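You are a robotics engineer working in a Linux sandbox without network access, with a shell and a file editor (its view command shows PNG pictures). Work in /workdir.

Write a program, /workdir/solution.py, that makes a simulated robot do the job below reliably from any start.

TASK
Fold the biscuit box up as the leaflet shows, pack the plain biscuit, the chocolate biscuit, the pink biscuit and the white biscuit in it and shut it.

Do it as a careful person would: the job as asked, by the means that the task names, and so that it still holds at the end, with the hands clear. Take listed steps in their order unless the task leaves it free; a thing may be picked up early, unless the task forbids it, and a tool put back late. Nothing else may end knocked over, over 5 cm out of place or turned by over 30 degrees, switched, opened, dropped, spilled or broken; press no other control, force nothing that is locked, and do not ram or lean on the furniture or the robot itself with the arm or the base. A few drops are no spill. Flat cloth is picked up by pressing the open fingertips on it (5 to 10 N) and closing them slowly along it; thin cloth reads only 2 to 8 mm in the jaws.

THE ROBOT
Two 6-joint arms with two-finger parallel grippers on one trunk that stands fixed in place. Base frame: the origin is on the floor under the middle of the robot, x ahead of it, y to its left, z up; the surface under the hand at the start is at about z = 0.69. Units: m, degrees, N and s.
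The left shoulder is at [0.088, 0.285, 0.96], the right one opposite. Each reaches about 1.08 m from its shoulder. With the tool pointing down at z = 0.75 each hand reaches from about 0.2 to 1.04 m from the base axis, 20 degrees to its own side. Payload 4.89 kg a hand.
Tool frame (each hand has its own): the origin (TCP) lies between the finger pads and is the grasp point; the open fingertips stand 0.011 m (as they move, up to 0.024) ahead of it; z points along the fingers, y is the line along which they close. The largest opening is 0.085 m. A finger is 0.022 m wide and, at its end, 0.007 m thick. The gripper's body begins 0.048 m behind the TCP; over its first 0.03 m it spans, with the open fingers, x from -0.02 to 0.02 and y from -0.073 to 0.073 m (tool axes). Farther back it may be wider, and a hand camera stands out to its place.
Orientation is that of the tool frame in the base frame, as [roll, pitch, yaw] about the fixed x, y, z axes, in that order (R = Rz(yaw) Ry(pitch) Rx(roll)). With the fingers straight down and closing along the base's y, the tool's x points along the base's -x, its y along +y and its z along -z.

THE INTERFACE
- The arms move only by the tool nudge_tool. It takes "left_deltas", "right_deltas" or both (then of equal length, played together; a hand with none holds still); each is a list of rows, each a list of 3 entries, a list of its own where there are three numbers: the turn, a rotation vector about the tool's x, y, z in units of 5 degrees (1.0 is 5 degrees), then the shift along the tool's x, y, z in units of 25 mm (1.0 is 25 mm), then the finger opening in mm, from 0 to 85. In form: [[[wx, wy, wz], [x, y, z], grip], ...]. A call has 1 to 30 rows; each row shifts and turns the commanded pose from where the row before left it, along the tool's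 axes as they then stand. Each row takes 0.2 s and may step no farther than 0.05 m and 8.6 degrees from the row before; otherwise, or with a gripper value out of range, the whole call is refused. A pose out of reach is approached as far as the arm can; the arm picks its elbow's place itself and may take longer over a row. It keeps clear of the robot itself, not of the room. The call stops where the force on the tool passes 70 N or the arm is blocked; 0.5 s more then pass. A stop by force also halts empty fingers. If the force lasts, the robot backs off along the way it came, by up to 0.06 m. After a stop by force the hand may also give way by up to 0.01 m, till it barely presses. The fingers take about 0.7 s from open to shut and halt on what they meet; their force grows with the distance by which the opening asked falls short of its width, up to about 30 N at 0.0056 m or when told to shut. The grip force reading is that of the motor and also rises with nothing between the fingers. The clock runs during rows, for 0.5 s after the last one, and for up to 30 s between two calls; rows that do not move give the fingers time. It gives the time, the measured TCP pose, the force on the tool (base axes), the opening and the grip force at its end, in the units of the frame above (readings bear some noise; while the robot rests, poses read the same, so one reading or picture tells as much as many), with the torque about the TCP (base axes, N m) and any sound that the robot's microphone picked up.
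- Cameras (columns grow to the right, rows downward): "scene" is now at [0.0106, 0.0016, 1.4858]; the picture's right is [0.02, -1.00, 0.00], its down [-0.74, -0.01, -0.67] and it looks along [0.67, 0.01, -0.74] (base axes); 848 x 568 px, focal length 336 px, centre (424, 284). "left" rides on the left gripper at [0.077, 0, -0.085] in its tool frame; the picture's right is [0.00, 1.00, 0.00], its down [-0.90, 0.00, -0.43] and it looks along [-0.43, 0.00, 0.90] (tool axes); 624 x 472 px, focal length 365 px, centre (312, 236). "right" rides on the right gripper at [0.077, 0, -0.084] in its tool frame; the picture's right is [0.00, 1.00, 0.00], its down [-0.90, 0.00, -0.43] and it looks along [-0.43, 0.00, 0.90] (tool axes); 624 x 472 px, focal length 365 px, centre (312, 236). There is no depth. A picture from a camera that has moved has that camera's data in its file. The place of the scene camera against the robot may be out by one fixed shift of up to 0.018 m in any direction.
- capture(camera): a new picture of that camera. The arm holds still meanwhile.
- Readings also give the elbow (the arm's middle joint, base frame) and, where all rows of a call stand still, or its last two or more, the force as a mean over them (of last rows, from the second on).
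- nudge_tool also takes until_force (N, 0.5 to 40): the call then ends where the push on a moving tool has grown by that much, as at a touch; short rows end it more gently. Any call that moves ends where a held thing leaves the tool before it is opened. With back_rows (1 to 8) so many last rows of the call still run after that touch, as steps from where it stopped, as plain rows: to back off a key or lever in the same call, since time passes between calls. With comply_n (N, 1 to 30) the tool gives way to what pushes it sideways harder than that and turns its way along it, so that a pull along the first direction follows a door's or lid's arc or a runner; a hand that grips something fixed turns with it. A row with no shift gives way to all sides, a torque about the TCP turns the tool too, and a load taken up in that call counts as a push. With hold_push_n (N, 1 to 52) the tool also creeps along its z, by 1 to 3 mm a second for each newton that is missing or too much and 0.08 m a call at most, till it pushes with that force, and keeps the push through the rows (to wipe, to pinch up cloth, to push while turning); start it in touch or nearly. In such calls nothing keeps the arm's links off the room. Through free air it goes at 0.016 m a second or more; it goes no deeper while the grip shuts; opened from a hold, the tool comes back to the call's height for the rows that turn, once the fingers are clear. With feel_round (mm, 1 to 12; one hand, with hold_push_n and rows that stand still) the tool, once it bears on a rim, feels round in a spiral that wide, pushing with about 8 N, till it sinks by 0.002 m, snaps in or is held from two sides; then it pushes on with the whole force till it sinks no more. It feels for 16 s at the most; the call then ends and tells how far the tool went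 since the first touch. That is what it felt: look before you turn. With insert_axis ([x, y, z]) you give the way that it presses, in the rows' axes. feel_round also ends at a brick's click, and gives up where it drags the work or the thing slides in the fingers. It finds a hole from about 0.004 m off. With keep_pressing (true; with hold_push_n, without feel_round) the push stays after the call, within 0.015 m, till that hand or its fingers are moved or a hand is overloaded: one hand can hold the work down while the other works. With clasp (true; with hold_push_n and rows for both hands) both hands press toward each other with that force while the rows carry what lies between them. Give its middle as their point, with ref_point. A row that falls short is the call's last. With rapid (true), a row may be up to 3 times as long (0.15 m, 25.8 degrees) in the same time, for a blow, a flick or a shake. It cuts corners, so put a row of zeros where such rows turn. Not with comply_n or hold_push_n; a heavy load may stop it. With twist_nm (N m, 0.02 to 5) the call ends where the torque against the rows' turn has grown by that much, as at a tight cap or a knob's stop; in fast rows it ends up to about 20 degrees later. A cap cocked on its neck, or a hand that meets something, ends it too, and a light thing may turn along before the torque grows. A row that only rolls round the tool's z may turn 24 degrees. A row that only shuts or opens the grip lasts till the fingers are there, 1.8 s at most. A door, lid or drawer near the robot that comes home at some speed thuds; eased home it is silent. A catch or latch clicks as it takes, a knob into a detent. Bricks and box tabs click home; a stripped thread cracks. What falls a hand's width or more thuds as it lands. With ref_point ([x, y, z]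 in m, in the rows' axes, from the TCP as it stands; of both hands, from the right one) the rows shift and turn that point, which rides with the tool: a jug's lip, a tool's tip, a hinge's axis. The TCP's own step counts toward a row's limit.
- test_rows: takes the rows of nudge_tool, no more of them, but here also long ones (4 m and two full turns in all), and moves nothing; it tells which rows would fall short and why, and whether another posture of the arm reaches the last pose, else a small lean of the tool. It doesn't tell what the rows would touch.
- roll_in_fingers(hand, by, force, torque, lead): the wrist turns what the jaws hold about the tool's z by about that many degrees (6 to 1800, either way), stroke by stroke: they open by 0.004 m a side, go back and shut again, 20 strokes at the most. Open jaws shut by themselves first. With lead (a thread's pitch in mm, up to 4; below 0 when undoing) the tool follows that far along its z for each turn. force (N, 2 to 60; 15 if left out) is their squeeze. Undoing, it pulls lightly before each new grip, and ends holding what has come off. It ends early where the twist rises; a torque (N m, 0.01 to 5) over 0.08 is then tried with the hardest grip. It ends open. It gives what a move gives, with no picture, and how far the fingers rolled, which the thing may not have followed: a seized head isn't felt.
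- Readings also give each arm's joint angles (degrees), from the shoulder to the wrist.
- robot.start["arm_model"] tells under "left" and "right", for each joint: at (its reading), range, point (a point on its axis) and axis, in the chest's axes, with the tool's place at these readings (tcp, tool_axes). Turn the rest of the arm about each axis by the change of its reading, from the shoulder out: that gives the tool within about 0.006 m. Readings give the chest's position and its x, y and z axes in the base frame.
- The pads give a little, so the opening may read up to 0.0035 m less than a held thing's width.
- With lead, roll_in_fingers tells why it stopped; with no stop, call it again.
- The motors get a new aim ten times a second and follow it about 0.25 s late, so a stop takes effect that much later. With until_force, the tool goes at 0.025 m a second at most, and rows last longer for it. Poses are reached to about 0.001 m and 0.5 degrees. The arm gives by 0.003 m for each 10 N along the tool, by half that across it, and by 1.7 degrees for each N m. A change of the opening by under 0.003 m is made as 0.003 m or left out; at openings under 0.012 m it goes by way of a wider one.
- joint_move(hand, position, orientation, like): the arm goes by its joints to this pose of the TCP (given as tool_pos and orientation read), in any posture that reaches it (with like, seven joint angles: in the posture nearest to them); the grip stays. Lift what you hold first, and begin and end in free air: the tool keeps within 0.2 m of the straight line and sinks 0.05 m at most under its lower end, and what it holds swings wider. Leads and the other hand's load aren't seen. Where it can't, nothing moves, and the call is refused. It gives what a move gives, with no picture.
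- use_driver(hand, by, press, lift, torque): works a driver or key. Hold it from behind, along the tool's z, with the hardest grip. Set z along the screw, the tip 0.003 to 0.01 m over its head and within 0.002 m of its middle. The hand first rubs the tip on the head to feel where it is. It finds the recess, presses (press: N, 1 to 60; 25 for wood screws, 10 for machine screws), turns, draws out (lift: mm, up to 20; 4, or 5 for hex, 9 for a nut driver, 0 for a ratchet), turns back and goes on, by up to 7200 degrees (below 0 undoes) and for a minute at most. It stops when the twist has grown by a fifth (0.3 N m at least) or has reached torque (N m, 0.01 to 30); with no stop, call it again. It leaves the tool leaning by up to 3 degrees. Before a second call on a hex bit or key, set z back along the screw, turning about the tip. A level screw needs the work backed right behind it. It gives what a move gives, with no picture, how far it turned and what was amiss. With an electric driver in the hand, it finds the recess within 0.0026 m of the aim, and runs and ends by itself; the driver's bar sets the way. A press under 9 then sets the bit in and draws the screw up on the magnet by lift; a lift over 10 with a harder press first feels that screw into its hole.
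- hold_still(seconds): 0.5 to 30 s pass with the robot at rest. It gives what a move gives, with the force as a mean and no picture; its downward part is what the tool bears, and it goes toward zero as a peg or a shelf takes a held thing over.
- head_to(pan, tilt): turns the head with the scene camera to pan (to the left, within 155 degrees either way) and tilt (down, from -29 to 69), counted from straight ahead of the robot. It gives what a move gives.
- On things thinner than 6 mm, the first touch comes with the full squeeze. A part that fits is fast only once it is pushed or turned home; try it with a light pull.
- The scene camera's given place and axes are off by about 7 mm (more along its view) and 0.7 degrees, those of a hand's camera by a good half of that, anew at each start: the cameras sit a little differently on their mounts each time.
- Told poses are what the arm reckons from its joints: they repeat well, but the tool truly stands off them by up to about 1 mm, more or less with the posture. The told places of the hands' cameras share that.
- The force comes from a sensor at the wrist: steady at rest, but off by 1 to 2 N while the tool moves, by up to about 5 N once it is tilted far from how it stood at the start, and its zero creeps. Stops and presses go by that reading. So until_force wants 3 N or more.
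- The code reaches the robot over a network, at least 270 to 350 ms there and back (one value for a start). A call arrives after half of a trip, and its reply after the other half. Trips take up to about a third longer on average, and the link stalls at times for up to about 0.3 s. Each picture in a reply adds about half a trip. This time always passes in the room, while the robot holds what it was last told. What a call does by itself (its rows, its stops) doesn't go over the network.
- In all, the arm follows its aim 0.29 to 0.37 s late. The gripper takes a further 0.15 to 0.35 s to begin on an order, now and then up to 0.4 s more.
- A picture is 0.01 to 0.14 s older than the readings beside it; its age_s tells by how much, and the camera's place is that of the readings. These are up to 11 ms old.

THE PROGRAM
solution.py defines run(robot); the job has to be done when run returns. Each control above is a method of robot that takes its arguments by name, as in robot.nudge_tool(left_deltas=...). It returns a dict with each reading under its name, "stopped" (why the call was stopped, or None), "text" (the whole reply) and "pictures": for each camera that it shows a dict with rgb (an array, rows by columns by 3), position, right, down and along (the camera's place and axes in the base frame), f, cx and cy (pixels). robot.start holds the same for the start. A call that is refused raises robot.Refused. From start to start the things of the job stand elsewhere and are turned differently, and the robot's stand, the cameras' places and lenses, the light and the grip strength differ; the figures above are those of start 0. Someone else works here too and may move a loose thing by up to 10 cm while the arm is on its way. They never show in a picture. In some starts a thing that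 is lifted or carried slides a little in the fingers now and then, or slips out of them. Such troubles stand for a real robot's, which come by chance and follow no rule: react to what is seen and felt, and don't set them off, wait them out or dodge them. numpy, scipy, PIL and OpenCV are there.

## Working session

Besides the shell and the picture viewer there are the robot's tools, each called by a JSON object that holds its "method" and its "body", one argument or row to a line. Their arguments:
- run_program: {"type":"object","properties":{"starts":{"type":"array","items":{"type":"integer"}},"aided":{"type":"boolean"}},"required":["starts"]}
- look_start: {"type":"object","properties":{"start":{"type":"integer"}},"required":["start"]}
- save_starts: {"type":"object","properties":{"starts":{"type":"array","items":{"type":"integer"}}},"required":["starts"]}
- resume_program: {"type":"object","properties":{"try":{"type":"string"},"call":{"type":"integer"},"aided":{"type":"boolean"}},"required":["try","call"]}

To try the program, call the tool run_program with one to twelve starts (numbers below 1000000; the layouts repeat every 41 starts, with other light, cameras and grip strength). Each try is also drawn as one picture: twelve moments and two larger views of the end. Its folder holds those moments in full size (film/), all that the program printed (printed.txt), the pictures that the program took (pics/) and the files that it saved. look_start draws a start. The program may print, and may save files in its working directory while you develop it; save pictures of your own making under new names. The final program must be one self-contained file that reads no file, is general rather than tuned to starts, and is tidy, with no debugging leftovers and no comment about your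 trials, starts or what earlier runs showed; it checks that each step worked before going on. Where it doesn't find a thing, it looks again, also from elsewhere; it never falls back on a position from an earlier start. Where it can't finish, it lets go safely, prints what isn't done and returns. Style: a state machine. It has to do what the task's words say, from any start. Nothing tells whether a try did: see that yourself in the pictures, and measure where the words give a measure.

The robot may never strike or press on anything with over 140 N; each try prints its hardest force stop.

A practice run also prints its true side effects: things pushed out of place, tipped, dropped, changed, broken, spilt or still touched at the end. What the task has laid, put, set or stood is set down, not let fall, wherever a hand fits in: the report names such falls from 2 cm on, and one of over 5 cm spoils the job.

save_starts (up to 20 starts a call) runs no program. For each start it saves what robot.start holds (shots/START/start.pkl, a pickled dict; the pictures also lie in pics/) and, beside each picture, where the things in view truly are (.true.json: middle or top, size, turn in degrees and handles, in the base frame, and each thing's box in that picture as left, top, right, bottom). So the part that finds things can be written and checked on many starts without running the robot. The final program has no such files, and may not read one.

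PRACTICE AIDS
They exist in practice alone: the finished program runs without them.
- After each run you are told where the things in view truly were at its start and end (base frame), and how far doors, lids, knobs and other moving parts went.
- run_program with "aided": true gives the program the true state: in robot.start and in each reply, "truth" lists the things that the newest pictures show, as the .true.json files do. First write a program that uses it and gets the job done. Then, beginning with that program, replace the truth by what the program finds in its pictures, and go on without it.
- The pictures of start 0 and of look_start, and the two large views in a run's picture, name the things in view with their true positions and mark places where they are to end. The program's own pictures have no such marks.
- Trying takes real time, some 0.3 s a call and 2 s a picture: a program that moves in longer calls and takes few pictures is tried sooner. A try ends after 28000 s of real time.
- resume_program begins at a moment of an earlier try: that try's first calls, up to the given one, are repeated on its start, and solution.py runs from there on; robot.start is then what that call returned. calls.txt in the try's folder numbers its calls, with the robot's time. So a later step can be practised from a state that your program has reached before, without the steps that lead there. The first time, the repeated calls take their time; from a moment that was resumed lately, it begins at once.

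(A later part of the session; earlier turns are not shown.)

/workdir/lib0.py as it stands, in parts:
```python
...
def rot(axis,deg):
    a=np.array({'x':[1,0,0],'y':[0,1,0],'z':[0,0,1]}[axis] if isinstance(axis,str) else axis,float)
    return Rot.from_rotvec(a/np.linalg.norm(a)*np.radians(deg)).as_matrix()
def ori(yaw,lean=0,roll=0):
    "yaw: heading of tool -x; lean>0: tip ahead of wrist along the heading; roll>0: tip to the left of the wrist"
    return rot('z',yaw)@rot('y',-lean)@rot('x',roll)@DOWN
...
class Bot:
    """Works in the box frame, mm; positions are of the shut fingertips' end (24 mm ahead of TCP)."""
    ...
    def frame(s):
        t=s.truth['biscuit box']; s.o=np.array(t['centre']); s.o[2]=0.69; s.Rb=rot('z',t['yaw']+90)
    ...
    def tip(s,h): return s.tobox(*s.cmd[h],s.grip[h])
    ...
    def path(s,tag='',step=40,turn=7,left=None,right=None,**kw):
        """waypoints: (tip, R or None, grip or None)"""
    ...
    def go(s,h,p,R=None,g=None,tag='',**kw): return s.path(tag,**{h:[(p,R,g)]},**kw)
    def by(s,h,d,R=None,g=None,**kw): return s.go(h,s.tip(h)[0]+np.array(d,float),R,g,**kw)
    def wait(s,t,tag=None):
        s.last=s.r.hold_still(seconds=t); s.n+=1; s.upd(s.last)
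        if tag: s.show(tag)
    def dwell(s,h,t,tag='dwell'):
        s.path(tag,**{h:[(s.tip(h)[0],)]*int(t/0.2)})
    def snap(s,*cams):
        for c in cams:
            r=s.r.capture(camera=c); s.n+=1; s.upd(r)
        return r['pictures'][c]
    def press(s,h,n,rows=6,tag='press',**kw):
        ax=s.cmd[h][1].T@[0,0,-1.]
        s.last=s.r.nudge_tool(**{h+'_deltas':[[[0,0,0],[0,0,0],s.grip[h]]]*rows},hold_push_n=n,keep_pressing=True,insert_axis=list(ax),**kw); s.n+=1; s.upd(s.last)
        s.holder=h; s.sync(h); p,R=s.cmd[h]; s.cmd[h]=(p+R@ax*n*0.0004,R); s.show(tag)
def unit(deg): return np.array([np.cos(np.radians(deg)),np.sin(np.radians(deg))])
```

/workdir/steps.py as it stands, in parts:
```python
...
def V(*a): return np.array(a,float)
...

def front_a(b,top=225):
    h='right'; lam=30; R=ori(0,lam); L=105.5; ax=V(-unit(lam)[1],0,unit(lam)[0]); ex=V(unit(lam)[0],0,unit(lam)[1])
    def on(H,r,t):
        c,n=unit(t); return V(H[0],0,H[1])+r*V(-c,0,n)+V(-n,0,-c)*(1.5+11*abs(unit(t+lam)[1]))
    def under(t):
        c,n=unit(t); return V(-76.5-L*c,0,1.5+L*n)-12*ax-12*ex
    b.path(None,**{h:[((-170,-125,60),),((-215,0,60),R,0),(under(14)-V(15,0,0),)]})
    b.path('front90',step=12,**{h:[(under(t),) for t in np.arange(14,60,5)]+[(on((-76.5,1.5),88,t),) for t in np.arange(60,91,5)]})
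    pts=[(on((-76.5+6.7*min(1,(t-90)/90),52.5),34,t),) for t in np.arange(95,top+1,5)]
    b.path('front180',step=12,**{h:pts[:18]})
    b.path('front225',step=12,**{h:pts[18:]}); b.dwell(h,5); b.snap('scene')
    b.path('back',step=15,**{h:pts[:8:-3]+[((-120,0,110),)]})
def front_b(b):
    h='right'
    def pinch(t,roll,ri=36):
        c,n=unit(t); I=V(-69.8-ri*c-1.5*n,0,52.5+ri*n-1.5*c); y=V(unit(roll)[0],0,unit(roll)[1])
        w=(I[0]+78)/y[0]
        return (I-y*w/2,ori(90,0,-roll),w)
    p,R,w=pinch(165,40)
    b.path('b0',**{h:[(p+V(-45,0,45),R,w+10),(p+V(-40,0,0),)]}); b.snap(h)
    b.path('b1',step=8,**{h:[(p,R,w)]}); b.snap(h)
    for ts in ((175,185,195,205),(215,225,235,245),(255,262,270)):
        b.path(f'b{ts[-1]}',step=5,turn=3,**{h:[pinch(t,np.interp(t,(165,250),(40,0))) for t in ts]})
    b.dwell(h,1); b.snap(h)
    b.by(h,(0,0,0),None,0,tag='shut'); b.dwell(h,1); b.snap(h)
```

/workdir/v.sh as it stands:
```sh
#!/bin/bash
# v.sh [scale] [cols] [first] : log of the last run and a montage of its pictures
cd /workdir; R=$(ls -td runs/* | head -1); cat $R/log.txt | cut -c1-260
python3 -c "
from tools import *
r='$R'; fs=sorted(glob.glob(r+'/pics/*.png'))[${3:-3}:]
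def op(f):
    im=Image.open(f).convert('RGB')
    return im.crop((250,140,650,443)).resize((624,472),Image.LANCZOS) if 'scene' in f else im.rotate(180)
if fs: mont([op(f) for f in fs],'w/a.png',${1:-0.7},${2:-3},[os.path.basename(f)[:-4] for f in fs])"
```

View /workdir/w/a.png

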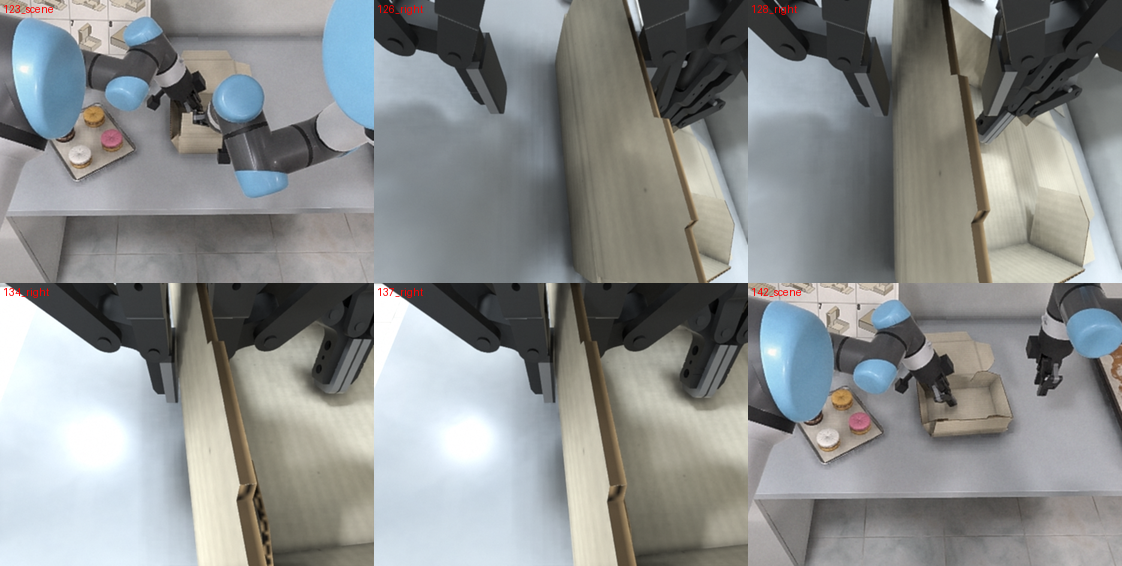

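```bash
cd /workdir
python3 - <<'E'
s=open('/workdir/steps.py').read()
a=s.index('def front_a(b'); e=s.index('def front_b(b')
s=s[:a]+'''def hold_side(b,u=10,force=20):
    h='left'; R=ori(0,-25); p=b.tip(h)[0]; ax=R[:,2]; P=V(u,86.5,16)
    b.path(None,**{h:[((p[0],p[1],100),),(P+[0,3,0]-ax*90,R,35),(P+[0,3,0],),(P,None,16),(P,None,0),(P,),(P,),(P,)]})
    b.press(h,force)
def front_a(b,top=225,v=0):
    h='right'; R=ori(90); L=105.5
    def on(H,r,t):
        c,n=unit(t); return V(H[0],v,H[1])+r*V(-c,0,n)+V(-n,0,-c)*(1.5+7*abs(n))
    def under(t):
        c,n=unit(t); return V(-76.5-L*c-9,v,1.5+L*n-15)
    b.path(None,**{h:[((-170,-125,60),),((-215,v,60),R,0),(under(14)-V(15,0,0),)]})
    b.path('front90',step=12,**{h:[(under(t),) for t in np.arange(14,91,5)]})
    pts=[(on((-76.5+6.7*min(1,(t-90)/90),52.5),38,t),) for t in np.arange(95,top+1,5)]
    b.path('front135',step=12,**{h:pts[:9]})
    b.path('front180',step=12,**{h:pts[9:18]})
    b.path('front225',step=12,**{h:pts[18:]}); b.dwell(h,5); b.snap('scene')
    b.path('back',step=15,**{h:pts[:8:-3]+[((-120,0,110),)]})
'''+s[e:]
open('/workdir/steps.py','w').write(s)
E
cat > solution.py <<'E'
import sys; sys.path.insert(0,'/workdir')
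from steps import *
def run(robot):
    b=Bot(robot); b.frame(); hold_side(b)
    front_a(b); front_b(b)
    b.by('right',(0,0,0),None,30,tag='open'); b.by('right',(0,0,70))
    b.go('right',(0,-170,100)); b.snap('scene'); b.wait(5,'end')
E
```

```text
(no output)
```

{"method": "resume_program", "body": {
  "try": "017_start3",
  "call": 84,
  "aided": true
}}

```text
start 3: the program ran to its end; ended at 326 s after 28 calls; force stops 0; side effects: box is still touched; box left side is still touched; picture: runs/019_start3/film.png
truly, at the start (base frame, m): biscuit box middle [0.664, -0.13, 0.691], turned -90.0 degrees; plain biscuit middle [0.713, 0.172, 0.708], turned 33.0 degrees; biscuit box inside top [0.666, -0.13, 0.693], turned -90.0 degrees; chocolate biscuit middle [0.664, 0.242, 0.708], turned 83.0 degrees; pink biscuit middle [0.635, 0.121, 0.708], turned 133.0 degrees; white biscuit middle [0.586, 0.191, 0.708], turned -177.0 degrees; biscuit tray middle [0.65, 0.182, 0.694], turned 123.0 degrees; box leaflet middle [0.93, 0.237, 0.823], turned -93.0 degrees; biscuit box right side middle [0.664, -0.242, 0.691], turned to -0.0 degrees (shut 90.0, open 0.0); biscuit box right front ear middle [0.562, -0.242, 0.691], turned to -0.0 degrees (shut 90.0, open 0.0); biscuit box front wall middle [0.562, -0.13, 0.691], turned to -0.0 degrees (shut 90.0, open 0.0); biscuit box wall top middle [0.533, -0.13, 0.691], turned to -0.0 degrees (shut 90.0, open 0.0); biscuit box inner wall middle [0.505, -0.13, 0.691], turned to -0.0 degrees (shut 90.0, open 0.0); biscuit box right back ear middle [0.766, -0.242, 0.691], turned to 0.0 degrees (shut 90.0, open 0.0); biscuit box back wall middle [0.767, -0.13, 0.691], turned to -0.0 degrees (shut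 90.0, open 0.0); biscuit box left side middle [0.664, -0.018, 0.691], turned to -0.0 degrees (shut 90.0, open 0.0)
truly, at the end (base frame, m): biscuit box middle [0.675, -0.13, 0.691], turned -91.0 degrees; biscuit box inside top [0.677, -0.13, 0.693], turned -91.0 degrees; pink biscuit middle [0.635, 0.121, 0.708], turned 133.0 degrees; white biscuit middle [0.586, 0.191, 0.708], turned -177.0 degrees; biscuit box left side middle [0.677, -0.044, 0.717], turned to 90.1 degrees (shut 90.0, open 0.0); biscuit box left back ear middle [0.75, -0.074, 0.717], turned to 89.6 degrees (shut 90.0, open 0.0); biscuit box back wall middle [0.777, -0.132, 0.692], turned to 0.0 degrees (shut 90.0, open 0.0); biscuit box right side middle [0.673, -0.22, 0.717], turned to 82.3 degrees (shut 90.0, open 0.0); biscuit box front wall middle [0.582, -0.128, 0.712], turned to 51.4 degrees (shut 90.0, open 0.0); biscuit box inner wall middle [0.583, -0.128, 0.759], turned to 15.2 degrees (shut 90.0, open 0.0); biscuit box wall top middle [0.568, -0.127, 0.735], turned to 57.1 degrees (shut 90.0, open 0.0); biscuit box right front ear middle [0.599, -0.189, 0.721], turned to 87.9 degrees (shut 90.0, open 0.0); biscuit box right back ear middle [0.748, -0.193, 0.721], turned to 88.2 degrees (shut 90.0, open 0.0); biscuit box lid middle [0.874, -0.135, 0.692], turned to -0.0 degrees (shut 90.0, open 0.0); biscuit tray middle [0.65, 0.182, 0.694], turned 123.0 degrees; biscuit box right lid wing middle [0.875, -0.236, 0.692], turned to 0.0 degrees (shut 90.0, open 0.0)
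truly, parts that move: biscuit box right side turns from 90 (shut) to 0 (open) degrees: -0 at the start, -0 to 90.5 on the way, 82.3 at the end; biscuit box right front ear turns from 90 (shut) to 0 (open) degrees: -0 at the start, -0 to 98.6 on the way, 87.9 at the end; biscuit box front wall turns from 90 (shut) to 0 (open) degrees: -0 at the start, -0 to 90.8 on the way, 51.4 at the end; biscuit box wall top turns from 90 (shut) to 0 (open) degrees: -0 at the start, -0 to 98.4 on the way, 57.1 at the end; biscuit box inner wall turns from 90 (shut) to 0 (open) degrees: -0 at the start, -0 to 31.2 on the way, 15.2 at the end; biscuit box right back ear turns from 90 (shut) to 0 (open) degrees: 0 at the start, 0 to 88.3 on the way, 88.2 at the end; biscuit box back wall turns from 90 (shut) to 0 (open) degrees: -0 at the start, -0 to -0 on the way, 0 at the end; biscuit box left side turns from 90 (shut) to 0 (open) degrees: -0 at the start, -0 to 90.4 on the way, 90.1 at the end
```

```bash
cd /workdir && ./v.sh 0.6 3 1
```

```text
#2 press L(8.5,86.6,7.6) F(-2.8,3.3,20.0) w3 R(-142.3,-113.5,57.0) F(0.6,0.1,-0.4) w0 LS=90 LB=90 LF=88 RF=88 IW=1 WT=1 FW=15 RS=82 RB=88 box(1,0,1,y0,t0) 
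#4 front90 R(-87.3,-0.0,91.9) F(-0.9,-0.4,0.4) w0 LS=90 IW=7 WT=8 LB=90 FW=84 LF=89 RF=88 RS=82 RB=88 box(2,0,2,y0,t0) 
#5 front135 R(-51.2,0.1,83.5) F(-3.8,-0.2,0.6) w0 LS=90 IW=13 WT=31 LB=90 FW=91 LF=97 RF=94 RS=82 RB=88 box(3,0,1,y1,t0) 
#6 front180 R(-31.3,0.3,55.8) F(-3.0,0.2,5.0) w0 LS=90 IW=17 WT=72 LB=90 FW=91 LF=100 RF=99 RS=86 RB=88 box(3,0,1,y1,t0) 
#7 front225 R(-36.4,0.6,33.0) F(1.6,-0.1,6.0) w0 LS=90 IW=29 WT=98 FW=91 LB=90 LF=93 RF=93 RS=90 RB=88 box(3,0,1,y1,t0) 
#8 dwell R(-36.5,0.3,32.3) F(1.5,-0.1,5.2) w0 LS=90 IW=30 WT=98 FW=90 LB=90 LF=90 RF=90 RS=90 RB=88 box(3,0,1,y1,t0) 
#10 back R(-119.9,-0.0,109.5) F(0.7,0.2,0.0) w0 LS=90 LB=90 IW=15 WT=57 FW=52 RF=88 RB=88 RS=82 box(3,0,1,y1,t0) 
#11 b0 R(-97.1,-0.0,45.5) F(0.8,0.0,1.5) w66 IW=15 LS=90 WT=57 FW=41 LB=90 RF=88 RS=82 RB=88 box(3,0,1,y1,t0) 
#13 b1 R(-60.7,-0.2,45.0) F(-9.2,-0.4,4.2) w61 IW=15 LS=90 WT=52 FW=65 LB=90 RF=88 RS=82 RB=88 box(5,0,1,y1,t0) 
#15 b205 R(-58.5,-0.4,34.4) F(-3.2,-0.1,7.7) w56 IW=24 LS=90 WT=63 FW=65 LB=90 RF=88 RS=82 RB=88 box(6,0,1,y1,t0) 
#16 b245 R(-65.7,-0.1,21.7) F(-1.0,0.6,3.1) w57 IW=31 LS=90 WT=73 FW=64 LB=90 RF=89 RS=84 RB=88 box(6,0,1,y1,t0) 
#17 b270 R(-73.6,-0.1,20.2) F(-3.6,-0.3,9.6) w50 LS=90 WT=70 IW=21 FW=64 LB=90 RF=88 RS=82 RB=88 box(6,0,1,y1,t0) 
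#18 dwell R(-73.7,-0.1,20.1) F(-4.5,-0.8,10.2) w50 LS=90 WT=70 IW=21 FW=64 LB=90 RF=88 RS=82 RB=88 box(6,0,1,y1,t0) 
#20 shut R(-73.8,-0.0,20.3) F(-4.2,-0.2,9.2) w50 LS=90 WT=70 IW=21 FW=64 LB=90 RF=88 RS=82 RB=88 box(6,0,1,y1,t0) 
#21 dwell R(-73.8,0.1,20.3) F(-4.0,-0.1,9.2) w50 LS=90 WT=70 IW=21 FW=64 LB=90 RF=88 RS=82 RB=88 box(6,0,1,y1,t0) 
#23 open R(-74.6,0.1,20.7) F(-5.0,-1.6,10.8) w50 LS=90 WT=71 IW=21 FW=63 LB=90 RF=88 RS=82 RB=88 box(6,0,1,y1,t0) 
  resume: stopped in row 2 (right hand): the held thing left the tool; the commanded pose is now the measured one
#25  R(-73.1,0.3,86.1) F(0.1,0.9,-0.4) w30 LS=90 IW=13 LB=90 WT=52 FW=52 RF=88 RS=82 RB=88 box(6,0,1,y1,t0) 
#26  R(-0.5,-169.6,99.5) F(0.7,0.8,0.0) w30 LS=90 LB=90 RS=82 FW=51 IW=15 WT=57 RF=88 RB=88 box(5,0,1,y1,t0) 
#28 end R(-0.3,-169.8,99.8) F(0.6,0.7,-0.4) w30 LS=90 LB=90 RS=82 FW=51 IW=15 WT=57 RF=88 RB=88 box(5,0,1,y1,t0) 
```

View /workdir/w/a.png

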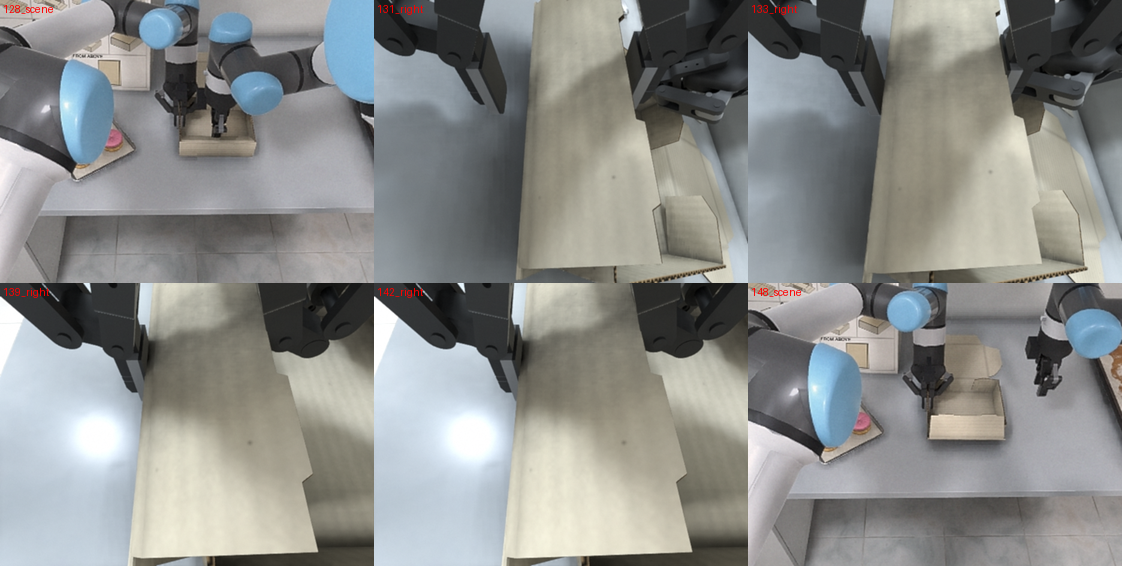

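```bash
cd /workdir && python3 - <<'E'
s=open('/workdir/steps.py').read()
s+='''
def front_c(b,v=0):
    h='right'
    def on(t,extra=0):
        c,n=unit(t); ro=np.interp(t,(210,255),(0,25)); y=V(unit(ro)[0],0,-unit(ro)[1])
        r=np.interp(t,(215,250),(32,40))
        return (V(-69.8,v,52.5)+r*V(-c,0,n)+V(-n,0,-c)*1.5+7*y-V(extra,0,0),ori(90,0,ro))
    for ts in ((230,235,240),(245,250,255),(260,265),(270,)):
        b.path(f'c{ts[-1]}',step=5,turn=3,**{h:[on(t) for t in ts]})
    b.snap(h)
    for e in (3,6,9): b.path(f'x{e}',step=2,**{h:[on(270,e)]})
    b.snap(h); b.snap('scene')
    b.by(h,(25,0,0),tag='off'); b.snap(h)
'''
open('/workdir/steps.py','w').write(s)
E
cat > solution.py <<'E'
import sys; sys.path.insert(0,'/workdir')
from steps import *
def run(robot):
    b=Bot(robot); b.frame(); b.holder='left'
    front_c(b)
    b.by('right',(0,0,70))
    b.go('right',(0,-170,100)); b.snap('scene'); b.wait(5,'end')
E
sed -n '84,96p' runs/019_start3/calls.txt
```

```text
84 248.3 s capture
85 255.6 s nudge_tool
86 257.9 s nudge_tool
87 260.5 s nudge_tool
88 265.0 s nudge_tool
89 267.9 s nudge_tool
90 270.8 s nudge_tool
91 273.6 s nudge_tool
92 279.7 s nudge_tool
93 280.1 s capture
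94 283.7 s nudge_tool
95 286.4 s nudge_tool
96 286.8 s capture
```

{"method": "resume_program", "body": {
  "try": "019_start3",
  "call": 93,
  "aided": true
}}

```text
start 3: the program ran to its end; ended at 305 s after 16 calls; force stops 0; side effects: box is still touched; box left side is still touched; picture: runs/020_start3/film.png
truly, at the start (base frame, m): biscuit box middle [0.664, -0.13, 0.691], turned -90.0 degrees; plain biscuit middle [0.713, 0.172, 0.708], turned 33.0 degrees; biscuit box inside top [0.666, -0.13, 0.693], turned -90.0 degrees; chocolate biscuit middle [0.664, 0.242, 0.708], turned 83.0 degrees; pink biscuit middle [0.635, 0.121, 0.708], turned 133.0 degrees; white biscuit middle [0.586, 0.191, 0.708], turned -177.0 degrees; biscuit tray middle [0.65, 0.182, 0.694], turned 123.0 degrees; box leaflet middle [0.93, 0.237, 0.823], turned -93.0 degrees; biscuit box right side middle [0.664, -0.242, 0.691], turned to -0.0 degrees (shut 90.0, open 0.0); biscuit box right front ear middle [0.562, -0.242, 0.691], turned to -0.0 degrees (shut 90.0, open 0.0); biscuit box front wall middle [0.562, -0.13, 0.691], turned to -0.0 degrees (shut 90.0, open 0.0); biscuit box wall top middle [0.533, -0.13, 0.691], turned to -0.0 degrees (shut 90.0, open 0.0); biscuit box inner wall middle [0.505, -0.13, 0.691], turned to -0.0 degrees (shut 90.0, open 0.0); biscuit box right back ear middle [0.766, -0.242, 0.691], turned to 0.0 degrees (shut 90.0, open 0.0); biscuit box back wall middle [0.767, -0.13, 0.691], turned to -0.0 degrees (shut 90.0, open 0.0); biscuit box left side middle [0.664, -0.018, 0.691], turned to -0.0 degrees (shut 90.0, open 0.0)
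truly, at the end (base frame, m): biscuit box middle [0.669, -0.13, 0.691], turned -93.0 degrees; biscuit box inside top [0.671, -0.131, 0.693], turned -93.0 degrees; pink biscuit middle [0.635, 0.121, 0.708], turned 133.0 degrees; white biscuit middle [0.586, 0.191, 0.708], turned -177.0 degrees; biscuit box left side middle [0.673, -0.044, 0.717], turned to 89.9 degrees (shut 90.0, open 0.0); biscuit box left back ear middle [0.745, -0.076, 0.717], turned to 89.6 degrees (shut 90.0, open 0.0); biscuit box back wall middle [0.771, -0.136, 0.691], turned to 0.0 degrees (shut 90.0, open 0.0); biscuit box right side middle [0.664, -0.22, 0.717], turned to 82.3 degrees (shut 90.0, open 0.0); biscuit box inner wall middle [0.584, -0.126, 0.752], turned to 36.5 degrees (shut 90.0, open 0.0); biscuit box front wall middle [0.577, -0.126, 0.712], turned to 52.0 degrees (shut 90.0, open 0.0); biscuit box right back ear middle [0.74, -0.196, 0.721], turned to 88.1 degrees (shut 90.0, open 0.0); biscuit box wall top middle [0.562, -0.125, 0.735], turned to 57.8 degrees (shut 90.0, open 0.0); biscuit box right front ear middle [0.592, -0.187, 0.721], turned to 87.9 degrees (shut 90.0, open 0.0); biscuit box lid middle [0.868, -0.141, 0.692], turned to -0.0 degrees (shut 90.0, open 0.0); biscuit box right lid wing middle [0.866, -0.242, 0.692], turned to 0.0 degrees (shut 90.0, open 0.0); biscuit tray middle [0.65, 0.182, 0.694], turned 123.0 degrees
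truly, parts that move: biscuit box right side turns from 90 (shut) to 0 (open) degrees: -0 at the start, -0 to 90.5 on the way, 82.3 at the end; biscuit box right front ear turns from 90 (shut) to 0 (open) degrees: -0 at the start, -0 to 98.6 on the way, 87.9 at the end; biscuit box front wall turns from 90 (shut) to 0 (open) degrees: -0 at the start, -0 to 90.8 on the way, 52 at the end; biscuit box wall top turns from 90 (shut) to 0 (open) degrees: -0 at the start, -0 to 98.4 on the way, 57.8 at the end; biscuit box inner wall turns from 90 (shut) to 0 (open) degrees: -0 at the start, -0 to 65.1 on the way, 36.5 at the end; biscuit box right back ear turns from 90 (shut) to 0 (open) degrees: 0 at the start, 0 to 88.3 on the way, 88.1 at the end; biscuit box back wall turns from 90 (shut) to 0 (open) degrees: -0 at the start, -0 to -0 on the way, 0 at the end; biscuit box left side turns from 90 (shut) to 0 (open) degrees: -0 at the start, -0 to 90.4 on the way, 89.9 at the end
```

```bash
cd /workdir && ./v.sh 0.6 3 1
```

```text
#1 c240 R(-43.3,-0.2,18.8) F(2.4,0.1,4.1) w0 LS=90 IW=48 WT=98 FW=90 LB=90 RF=90 RS=90 RB=88 box(0,0,1,y0,t0) 
#2 c255 R(-49.3,0.0,12.8) F(9.2,-0.1,4.0) w0 LS=90 IW=60 FW=90 WT=98 LB=90 RF=90 RS=90 RB=88 box(0,0,1,y-1,t0) 
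#3 c265 R(-53.8,0.5,12.8) F(15.2,1.9,6.5) w0 LS=90 IW=62 FW=89 WT=97 LB=90 RF=90 RS=90 RB=88 box(-3,-1,1,y-2,t0) 
#4 c270 R(-55.5,0.5,13.0) F(18.0,3.2,7.7) w0 LS=90 IW=63 FW=89 WT=97 LB=90 RF=90 RS=90 RB=88 box(-5,-1,1,y-2,t0) 
#6 x3 R(-57.1,0.8,12.9) F(20.2,3.7,6.8) w0 LS=90 IW=63 FW=89 WT=96 LB=90 RF=90 RS=90 RB=88 box(-7,-1,1,y-3,t0) 
#7 x6 R(-59.8,1.0,13.1) F(22.8,4.5,6.6) w0 LS=90 IW=64 FW=89 WT=96 LB=90 RF=90 RS=90 RB=88 box(-9,-2,1,y-4,t0) 
  OFF right 9.3 ["right joints allow a turn about the tool's z of: [250.0, -90.0]"]
#8 x9 R(-62.1,1.6,13.1) F(24.7,5.1,6.7) w0 LS=90 IW=65 FW=89 WT=95 LB=90 RF=90 RS=90 RB=88 box(-12,-2,1,y-4,t0) 
#11 off R(-47.5,-1.0,8.0) F(0.9,0.3,0.5) w0 LS=90 IW=57 FW=88 WT=95 LB=90 RF=90 RS=90 RB=88 box(-7,-1,1,y-3,t0) 
#13  R(-48.3,-0.4,77.3) F(0.5,0.1,-1.0) w0 LS=90 LB=90 IW=36 WT=58 FW=52 RF=88 RS=82 RB=88 box(-6,-1,1,y-3,t0) 
#14  R(-2.6,-170.5,97.9) F(0.2,0.0,-1.0) w0 LS=90 LB=90 RS=82 IW=36 FW=52 RB=88 WT=58 RF=88 box(-5,-1,1,y-2,t0) 
#16 end R(-2.1,-170.7,98.3) F(0.4,0.2,-0.7) w0 LS=90 LB=90 RS=82 IW=36 FW=52 RB=88 WT=58 RF=88 box(-4,-0,1,y-2,t0) 
```

View /workdir/w/a.png

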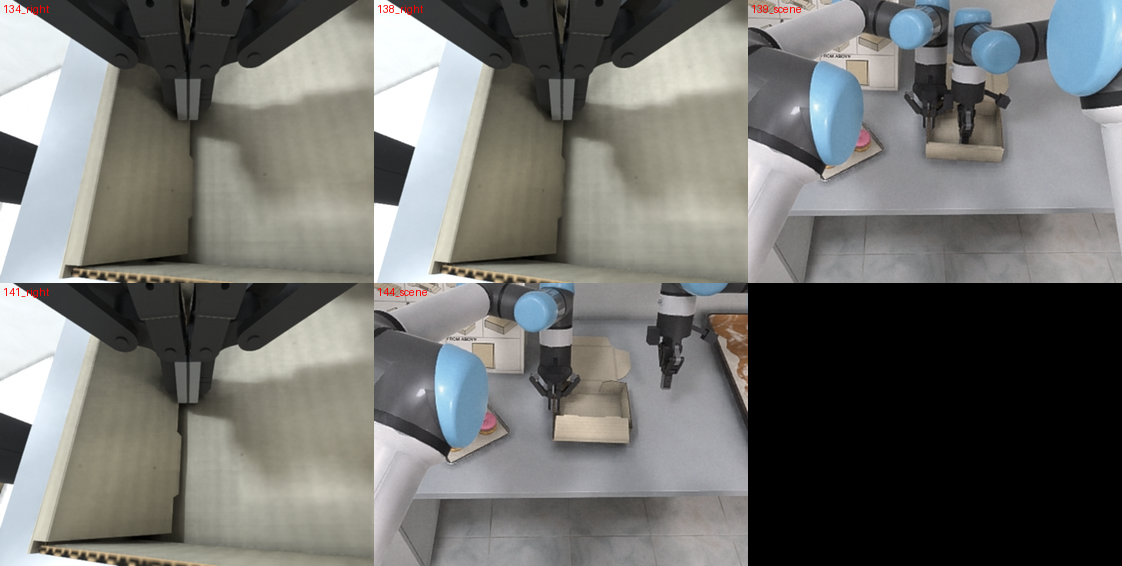

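```bash
cd /workdir && python3 - <<'E'
s=open('/workdir/steps.py').read()
a=s.index("    for ts in ((230,235,240)")
s=s[:a]+'''    b.path('c',step=5,turn=3,**{h:[on(t) for t in (230,235,240,245,250)]})
    b.go(h,b.tip(h)[0],ori(90,0,25))
    for k in range(9): b.by(h,(-2.5,0,1.2),step=2,tag='x')
    b.snap(h); b.snap('scene')
    b.by(h,(35,0,0),tag='off'); b.snap(h)
'''
open('/workdir/steps.py','w').write(s)
E
```

```text
(no output)
```

{"method": "resume_program", "body": {
  "try": "019_start3",
  "call": 93,
  "aided": true
}}

```text
start 3: the program ran to its end; ended at 311 s after 19 calls; force stops 0; side effects: box is still touched; box left side is still touched; picture: runs/021_start3/film.png
truly, at the start (base frame, m): biscuit box middle [0.664, -0.13, 0.691], turned -90.0 degrees; plain biscuit middle [0.713, 0.172, 0.708], turned 33.0 degrees; biscuit box inside top [0.666, -0.13, 0.693], turned -90.0 degrees; chocolate biscuit middle [0.664, 0.242, 0.708], turned 83.0 degrees; pink biscuit middle [0.635, 0.121, 0.708], turned 133.0 degrees; white biscuit middle [0.586, 0.191, 0.708], turned -177.0 degrees; biscuit tray middle [0.65, 0.182, 0.694], turned 123.0 degrees; box leaflet middle [0.93, 0.237, 0.823], turned -93.0 degrees; biscuit box right side middle [0.664, -0.242, 0.691], turned to -0.0 degrees (shut 90.0, open 0.0); biscuit box right front ear middle [0.562, -0.242, 0.691], turned to -0.0 degrees (shut 90.0, open 0.0); biscuit box front wall middle [0.562, -0.13, 0.691], turned to -0.0 degrees (shut 90.0, open 0.0); biscuit box wall top middle [0.533, -0.13, 0.691], turned to -0.0 degrees (shut 90.0, open 0.0); biscuit box inner wall middle [0.505, -0.13, 0.691], turned to -0.0 degrees (shut 90.0, open 0.0); biscuit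 box right back ear middle [0.766, -0.242, 0.691], turned to 0.0 degrees (shut 90.0, open 0.0); biscuit box back wall middle [0.767, -0.13, 0.691], turned to -0.0 degrees (shut 90.0, open 0.0); biscuit box left side middle [0.664, -0.018, 0.691], turned to -0.0 degrees (shut 90.0, open 0.0)
truly, at the end (base frame, m): biscuit box middle [0.669, -0.13, 0.691], turned -93.0 degrees; biscuit box inside top [0.671, -0.13, 0.693], turned -93.0 degrees; pink biscuit middle [0.635, 0.121, 0.708], turned 133.0 degrees; white biscuit middle [0.586, 0.191, 0.708], turned -177.0 degrees; biscuit box left side middle [0.674, -0.044, 0.717], turned to 90.2 degrees (shut 90.0, open 0.0); biscuit box left back ear middle [0.745, -0.076, 0.717], turned to 89.6 degrees (shut 90.0, open 0.0); biscuit box left front ear middle [0.598, -0.069, 0.717], turned to 88.2 degrees (shut 90.0, open 0.0); biscuit box right side middle [0.664, -0.22, 0.717], turned to 82.3 degrees (shut 90.0, open 0.0); biscuit box back wall middle [0.771, -0.136, 0.692], turned to 0.0 degrees (shut 90.0, open 0.0); biscuit box inner wall middle [0.584, -0.126, 0.752], turned to 36.2 degrees (shut 90.0, open 0.0); biscuit box front wall middle [0.577, -0.125, 0.712], turned to 52.0 degrees (shut 90.0, open 0.0); biscuit box right back ear middle [0.74, -0.196, 0.721], turned to 88.1 degrees (shut 90.0, open 0.0); biscuit box wall top middle [0.562, -0.124, 0.735], turned to 57.7 degrees (shut 90.0, open 0.0); biscuit box right front ear middle [0.591, -0.187, 0.721], turned to 87.9 degrees (shut 90.0, open 0.0); biscuit box lid middle [0.868, -0.141, 0.692], turned to -0.0 degrees (shut 90.0, open 0.0); biscuit box right lid wing middle [0.866, -0.243, 0.692], turned to 0.0 degrees (shut 90.0, open 0.0)
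truly, parts that move: biscuit box right side turns from 90 (shut) to 0 (open) degrees: -0 at the start, -0 to 90.5 on the way, 82.3 at the end; biscuit box right front ear turns from 90 (shut) to 0 (open) degrees: -0 at the start, -0 to 90 on the way, 87.9 at the end; biscuit box front wall turns from 90 (shut) to 0 (open) degrees: -0 at the start, -0 to 90.5 on the way, 52 at the end; biscuit box wall top turns from 90 (shut) to 0 (open) degrees: -0 at the start, -0 to 98.2 on the way, 57.7 at the end; biscuit box inner wall turns from 90 (shut) to 0 (open) degrees: -0 at the start, -0 to 63.9 on the way, 36.2 at the end; biscuit box right back ear turns from 90 (shut) to 0 (open) degrees: 0 at the start, 0 to 88.2 on the way, 88.1 at the end; biscuit box back wall turns from 90 (shut) to 0 (open) degrees: -0 at the start, -0 to 0.1 on the way, 0 at the end; biscuit box left side turns from 90 (shut) to 0 (open) degrees: -0 at the start, -0 to 90.2 on the way, 90.2 at the end
```

```bash
cd /workdir && ./v.sh 0.6 3 1
```

```text
#1 c R(-47.7,-0.3,12.2) F(3.6,-0.3,2.7) w0 LS=90 IW=59 WT=98 FW=90 LB=90 RF=90 LF=90 RS=90 RB=88 box(0,0,1,y0,t0) 
#2  R(-48.5,-0.1,11.9) F(3.1,-0.3,2.1) w0 LS=90 IW=59 FW=90 WT=98 LB=90 RF=90 LF=90 RS=90 RB=88 box(0,0,1,y-1,t0) 
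#3 x R(-50.0,-0.1,12.1) F(5.5,0.8,-1.3) w0 LS=90 IW=61 FW=90 WT=97 LB=90 RF=90 LF=90 RS=90 RB=88 box(-1,-0,1,y-1,t0) 
#4 x R(-51.8,0.1,13.0) F(6.7,0.3,-1.1) w0 LS=90 IW=62 FW=89 WT=97 LB=90 RF=90 LF=90 RS=90 RB=88 box(-1,-0,1,y-1,t0) 
#5 x R(-53.8,0.2,14.5) F(8.8,0.4,-2.0) w0 LS=90 IW=63 WT=97 FW=89 LB=90 RF=90 LF=90 RS=90 RB=88 box(-3,-0,2,y-2,t0) 
#6 x R(-55.7,0.0,16.0) F(10.7,1.2,-1.8) w0 LS=90 IW=63 WT=97 FW=89 LB=90 RF=90 LF=90 RS=90 RB=88 box(-4,-0,2,y-2,t0) 
#7 x R(-57.5,0.2,17.0) F(12.3,1.3,-2.1) w0 LS=90 IW=63 WT=96 FW=89 LB=90 RF=90 LF=90 RS=90 RB=88 box(-5,-0,1,y-3,t0) 
#8 x R(-59.7,0.3,18.6) F(13.6,1.5,-2.5) w0 LS=90 IW=63 WT=96 FW=89 LB=90 RF=90 LF=90 RS=90 RB=88 box(-7,-0,1,y-3,t0) 
#9 x R(-61.4,0.3,19.8) F(15.0,1.5,-2.9) w0 LS=90 IW=63 WT=96 FW=89 LB=90 RF=90 LF=90 RS=90 RB=88 box(-8,-0,2,y-4,t0) 
#10 x R(-64.0,0.3,21.0) F(16.3,1.9,-2.9) w0 LS=90 IW=64 WT=96 FW=89 LB=90 RF=90 LF=90 RS=90 RB=88 box(-10,-0,2,y-4,t0) 
#11 x R(-65.8,0.3,22.4) F(17.6,2.3,-2.8) w0 LS=90 IW=64 WT=96 FW=89 LB=90 RF=90 LF=90 RS=90 RB=88 box(-12,-0,2,y-5,t0) 
#14 off R(-38.6,-0.3,21.6) F(0.4,0.4,0.0) w0 LS=90 IW=49 WT=85 FW=87 LB=90 RF=89 LF=89 RS=89 RB=88 box(-7,-0,1,y-3,t0) 
#16  R(-37.9,-0.4,91.5) F(0.4,0.5,-1.1) w0 LS=90 LB=90 IW=36 LF=88 WT=58 RF=88 FW=52 RS=82 RB=88 box(-6,-0,1,y-3,t0) 
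#17  R(-2.9,-170.6,98.3) F(0.3,0.1,-0.6) w0 LS=90 LB=90 LF=88 RS=82 IW=36 FW=52 RB=88 WT=58 RF=88 box(-5,-0,1,y-3,t0) 
#19 end R(-2.9,-170.7,98.0) F(0.2,0.3,-0.9) w0 LS=90 LB=90 LF=88 RS=82 IW=36 FW=52 RB=88 WT=58 RF=88 box(-4,-0,1,y-2,t0) 
```

```bash
cd /workdir && python3 - <<'E'
s=open('/workdir/steps.py').read()
a=s.index("def front_b(b)"); e=s.index("def front_c(")
s=s[:a]+'''def front_b(b,v=0):
    h='right'
    def inner(t,ri):
        c,n=unit(t); return V(-69.8-ri*c-1.5*n,v,52.5+ri*n-1.5*c)
    def pose(I,roll,w=None):
        y=V(unit(roll)[0],0,unit(roll)[1])
        if w is None: w=(I[0]+78)/y[0]
        return (I-y*w/2,ori(90,0,-roll),w)
    H=V(-76.5,v,1.5)
    pts=[pose(H+rot('y',f-90)@(inner(180,34)-H),np.interp(f,(50,90),(55,45)),60) for f in np.arange(50,91,5)]
    p,R,w=pts[0]
    b.path('b0',**{h:[(p+V(-40,0,45),R,w),(p+V(-20,0,10),)]})
    b.path('b1',step=8,**{h:pts}); b.snap(h)
    for ts in ((190,200,210),(220,230,240,245,250)):
        b.path(f'b{ts[-1]}',step=5,turn=5,**{h:[pose(inner(t,np.interp(t,(200,250),(34,44))),np.interp(t,(180,245),(45,0))) for t in ts]})
    b.dwell(h,1); b.snap(h)
    b.path('shut',step=2,**{h:[(V(-68,v,8),None,14),(V(-72,v,8),None,0)]}); b.dwell(h,2); b.snap(h)
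'''+s[e:]
open('/workdir/steps.py','w').write(s)
E
cat > solution.py <<'E'
import sys; sys.path.insert(0,'/workdir')
from steps import *
def run(robot):
    b=Bot(robot); b.frame(); b.holder='left'
    front_b(b)
    for k in range(3): b.by('right',(-3,0,0),step=2,tag='pull')
    b.by('right',(9,0,0),step=2,tag='back')
    b.by('right',(0,0,0),None,30,tag='open'); b.by('right',(0,0,70))
    b.go('right',(0,-170,100)); b.snap('scene'); b.wait(5,'end')
E
tail -4 runs/021_start3/calls.txt
```

```text
109 301.8 s nudge_tool
110 303.9 s nudge_tool
111 304.3 s capture
112 310.4 s hold_still
```

{"method": "resume_program", "body": {
  "try": "021_start3",
  "call": 111,
  "aided": true
}}

```text
start 3: the program ran to its end; ended at 348 s after 20 calls; force stops 0; side effects: box is still touched; box left side is still touched; picture: runs/022_start3/film.png
truly, at the start (base frame, m): biscuit box middle [0.664, -0.13, 0.691], turned -90.0 degrees; plain biscuit middle [0.713, 0.172, 0.708], turned 33.0 degrees; biscuit box inside top [0.666, -0.13, 0.693], turned -90.0 degrees; chocolate biscuit middle [0.664, 0.242, 0.708], turned 83.0 degrees; pink biscuit middle [0.635, 0.121, 0.708], turned 133.0 degrees; white biscuit middle [0.586, 0.191, 0.708], turned -177.0 degrees; biscuit tray middle [0.65, 0.182, 0.694], turned 123.0 degrees; box leaflet middle [0.93, 0.237, 0.823], turned -93.0 degrees; biscuit box right side middle [0.664, -0.242, 0.691], turned to -0.0 degrees (shut 90.0, open 0.0); biscuit box right front ear middle [0.562, -0.242, 0.691], turned to -0.0 degrees (shut 90.0, open 0.0); biscuit box front wall middle [0.562, -0.13, 0.691], turned to -0.0 degrees (shut 90.0, open 0.0); biscuit box wall top middle [0.533, -0.13, 0.691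], turned to -0.0 degrees (shut 90.0, open 0.0); biscuit box inner wall middle [0.505, -0.13, 0.691], turned to -0.0 degrees (shut 90.0, open 0.0); biscuit box right back ear middle [0.766, -0.242, 0.691], turned to 0.0 degrees (shut 90.0, open 0.0); biscuit box back wall middle [0.767, -0.13, 0.691], turned to -0.0 degrees (shut 90.0, open 0.0); biscuit box left side middle [0.664, -0.018, 0.691], turned to -0.0 degrees (shut 90.0, open 0.0)
truly, at the end (base frame, m): biscuit box middle [0.67, -0.131, 0.691], turned -93.0 degrees; biscuit box inside top [0.671, -0.131, 0.693], turned -93.0 degrees; pink biscuit middle [0.635, 0.121, 0.708], turned 133.0 degrees; white biscuit middle [0.586, 0.191, 0.708], turned -177.0 degrees; biscuit box left side middle [0.674, -0.044, 0.717], turned to 90.1 degrees (shut 90.0, open 0.0); biscuit box left back ear middle [0.746, -0.076, 0.717], turned to 89.6 degrees (shut 90.0, open 0.0); biscuit box left front ear middle [0.599, -0.07, 0.717], turned to 89.6 degrees (shut 90.0, open 0.0); biscuit box back wall middle [0.772, -0.136, 0.691], turned to 0.0 degrees (shut 90.0, open 0.0); biscuit box inner wall middle [0.6, -0.127, 0.719], turned to 100.9 degrees (shut 90.0, open 0.0); biscuit box right side middle [0.665, -0.218, 0.717], turned to 88.6 degrees (shut 90.0, open 0.0); biscuit box wall top middle [0.596, -0.127, 0.743], turned to 78.1 degrees (shut 90.0, open 0.0); biscuit box front wall middle [0.593, -0.127, 0.717], turned to 89.6 degrees (shut 90.0, open 0.0); biscuit box right back ear middle [0.741, -0.193, 0.718], turned to 88.1 degrees (shut 90.0, open 0.0); biscuit box lid middle [0.869, -0.14, 0.692], turned to -0.0 degrees (shut 90.0, open 0.0); biscuit tray middle [0.65, 0.182, 0.694], turned 123.0 degrees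; biscuit box right lid wing middle [0.867, -0.242, 0.692], turned to 0.0 degrees (shut 90.0, open 0.0)
truly, parts that move: biscuit box right side turns from 90 (shut) to 0 (open) degrees: -0 at the start, -0 to 91.9 on the way, 88.6 at the end; biscuit box right front ear turns from 90 (shut) to 0 (open) degrees: -0 at the start, -0 to 104.5 on the way, 89.6 at the end; biscuit box front wall turns from 90 (shut) to 0 (open) degrees: -0 at the start, -0 to 90.5 on the way, 89.6 at the end; biscuit box wall top turns from 90 (shut) to 0 (open) degrees: -0 at the start, -0 to 98.2 on the way, 78.1 at the end; biscuit box inner wall turns from 90 (shut) to 0 (open) degrees: -0 at the start, -0 to 108.2 on the way, 100.9 at the end; biscuit box right back ear turns from 90 (shut) to 0 (open) degrees: 0 at the start, 0 to 88.2 on the way, 88.1 at the end; biscuit box back wall turns from 90 (shut) to 0 (open) degrees: -0 at the start, -0 to 0.1 on the way, 0 at the end; biscuit box left side turns from 90 (shut) to 0 (open) degrees: -0 at the start, -0 to 90.2 on the way, 90.1 at the end
```

```bash
cd /workdir && ./v.sh 0.6 3 1
```

```text
#1 b0 R(-116.9,0.7,55.0) F(1.0,-0.1,1.6) w60 LS=90 WT=58 IW=36 FW=52 LB=90 LF=88 RF=88 RB=88 RS=82 box(1,0,1,y0,t0) 
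#2 b1 R(-57.6,0.9,34.5) F(0.1,0.2,3.2) w60 WT=64 IW=39 LS=90 FW=77 LF=89 LB=90 RF=104 RS=85 RB=88 box(1,0,1,y0,t0) 
  resume: stopped in row 6 (right hand): the held thing left the tool; the commanded pose is now the measured one
#5 b210 R(-56.8,0.5,29.6) F(-0.6,-0.2,4.9) w46 IW=59 WT=64 LS=90 FW=80 LF=89 LB=90 RF=93 RS=92 RB=88 box(3,0,1,y1,t0) 
#6 b250 R(-64.7,0.7,11.1) F(2.3,-0.3,0.3) w26 IW=73 FW=89 LS=90 WT=89 LF=90 RF=90 LB=90 RS=89 RB=88 box(3,0,1,y1,t0) 
#7 dwell R(-64.6,0.7,11.5) F(2.4,0.0,0.2) w25 IW=72 FW=89 LS=90 WT=89 LF=90 RF=90 LB=90 RS=89 RB=88 box(3,0,1,y1,t0) 
#9 shut R(-67.5,0.6,11.7) F(8.6,0.3,8.0) w15 IW=101 FW=89 WT=72 LS=90 LF=90 RF=90 LB=90 RS=89 RB=88 box(3,0,1,y1,t0) 
#10 dwell R(-70.1,0.8,11.5) F(3.4,-0.3,8.5) w10 IW=108 FW=90 LS=90 WT=72 LF=90 RF=90 LB=90 RS=88 RB=88 box(3,0,1,y1,t0) 
#12 pull R(-70.5,0.8,11.4) F(11.5,1.1,6.7) w10 IW=108 FW=90 LS=90 WT=72 LF=90 RF=90 LB=90 RS=88 RB=88 box(3,0,1,y0,t0) 
#13 pull R(-72.2,0.9,11.2) F(13.8,2.6,6.0) w9 IW=107 FW=90 LS=90 WT=73 LF=90 RF=90 LB=90 RS=88 RB=88 box(1,-1,1,y0,t0) 
#14 pull R(-74.3,1.3,11.4) F(16.4,1.5,5.8) w10 IW=107 FW=90 LS=90 WT=74 LF=90 RF=90 LB=90 RS=88 RB=88 box(-1,-1,1,y-1,t0) 
#15 back R(-73.5,1.1,11.1) F(-3.9,0.6,8.2) w10 IW=106 FW=90 WT=74 LS=90 LF=90 RF=90 LB=90 RS=89 RB=88 box(0,-1,1,y0,t0) 
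#16 open R(-71.4,0.1,8.0) F(0.3,0.2,0.2) w30 IW=102 FW=90 LS=90 WT=77 LF=90 RF=90 LB=90 RS=89 RB=88 box(0,-1,1,y0,t0) 
#17  R(-72.3,-0.1,77.8) F(0.6,0.3,-0.2) w30 LS=90 WT=77 LB=90 IW=102 FW=90 LF=90 RF=90 RS=89 RB=88 box(1,-1,1,y0,t0) 
#18  R(0.1,-170.1,100.2) F(0.6,0.1,0.1) w30 LS=90 LB=90 LF=90 IW=101 RS=89 WT=78 FW=90 RB=88 RF=90 box(1,-1,1,y0,t0) 
#20 end R(0.3,-170.1,100.1) F(0.5,0.3,0.0) w30 LS=90 LB=90 LF=90 IW=101 RS=89 WT=78 FW=90 RB=88 RF=90 box(2,-1,1,y0,t0) 
```

View /workdir/w/a.png

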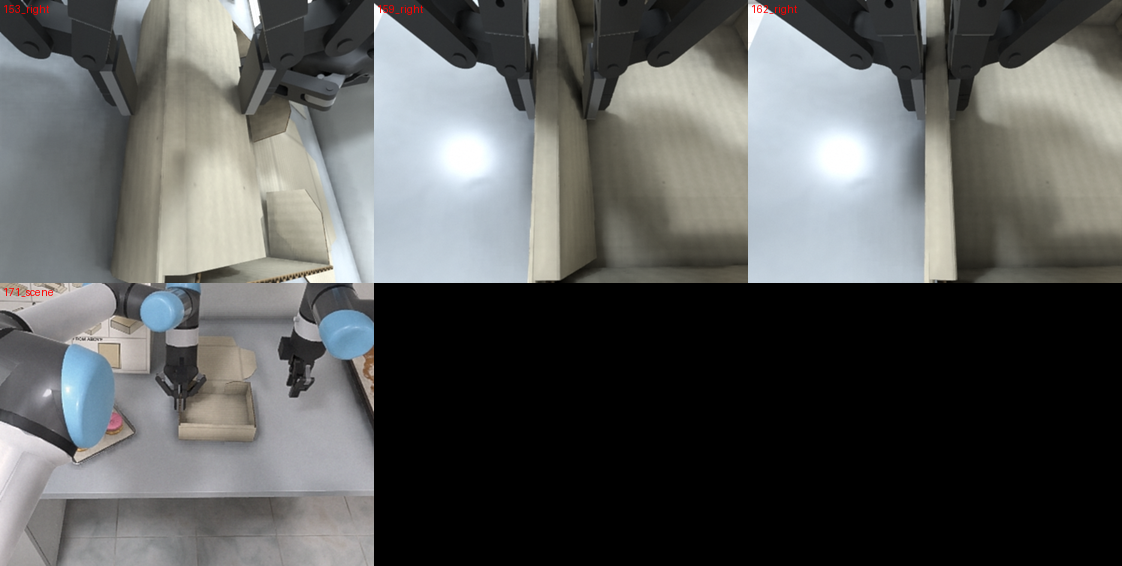

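```bash
cd /workdir
python3 - <<'E'
s=open('/workdir/steps.py').read()
a=s.index("    pts=[pose(H+rot('y',f-90)"); e=s.index("    for ts in ((190,200,210)")
s=s[:a]+'''    y=V(unit(50)[0],0,unit(50)[1])
    pts=[pose(H+rot('y',f-90)@V(-1.5,0,24)+75*y,50,75) for f in np.arange(50,91,5)]
    p,R,w=pts[0]
    b.path('b0',**{h:[(p+V(-50,0,45),R,w),(p+V(-30,0,15),)]})
    b.path('b1',step=8,**{h:pts}); b.snap(h)
    b.path('b180',step=5,turn=5,**{h:[pose(inner(180,34),45)]})
'''+s[e:]
s+='''
def seat(b):
    h='right'
    b.by(h,(0,0,0),None,30,tag='open'); b.by(h,(0,0,60),tag=None); b.go(h,(-72,0,66),ori(0),0); b.go(h,(-72,0,58),tag=None)
    for k in range(5): b.by(h,(0,0,-3),step=1.5,tag='seat')
    b.by(h,(0,0,30))
'''
open('/workdir/steps.py','w').write(s)
E
cat > solution.py <<'E'
import sys; sys.path.insert(0,'/workdir')
from steps import *
def run(robot):
    b=Bot(robot); b.frame(); b.holder='left'
    front_b(b); seat(b)
    b.go('right',(0,-170,100)); b.snap('scene'); b.wait(5,'end')
E
```

```text
(no output)
```

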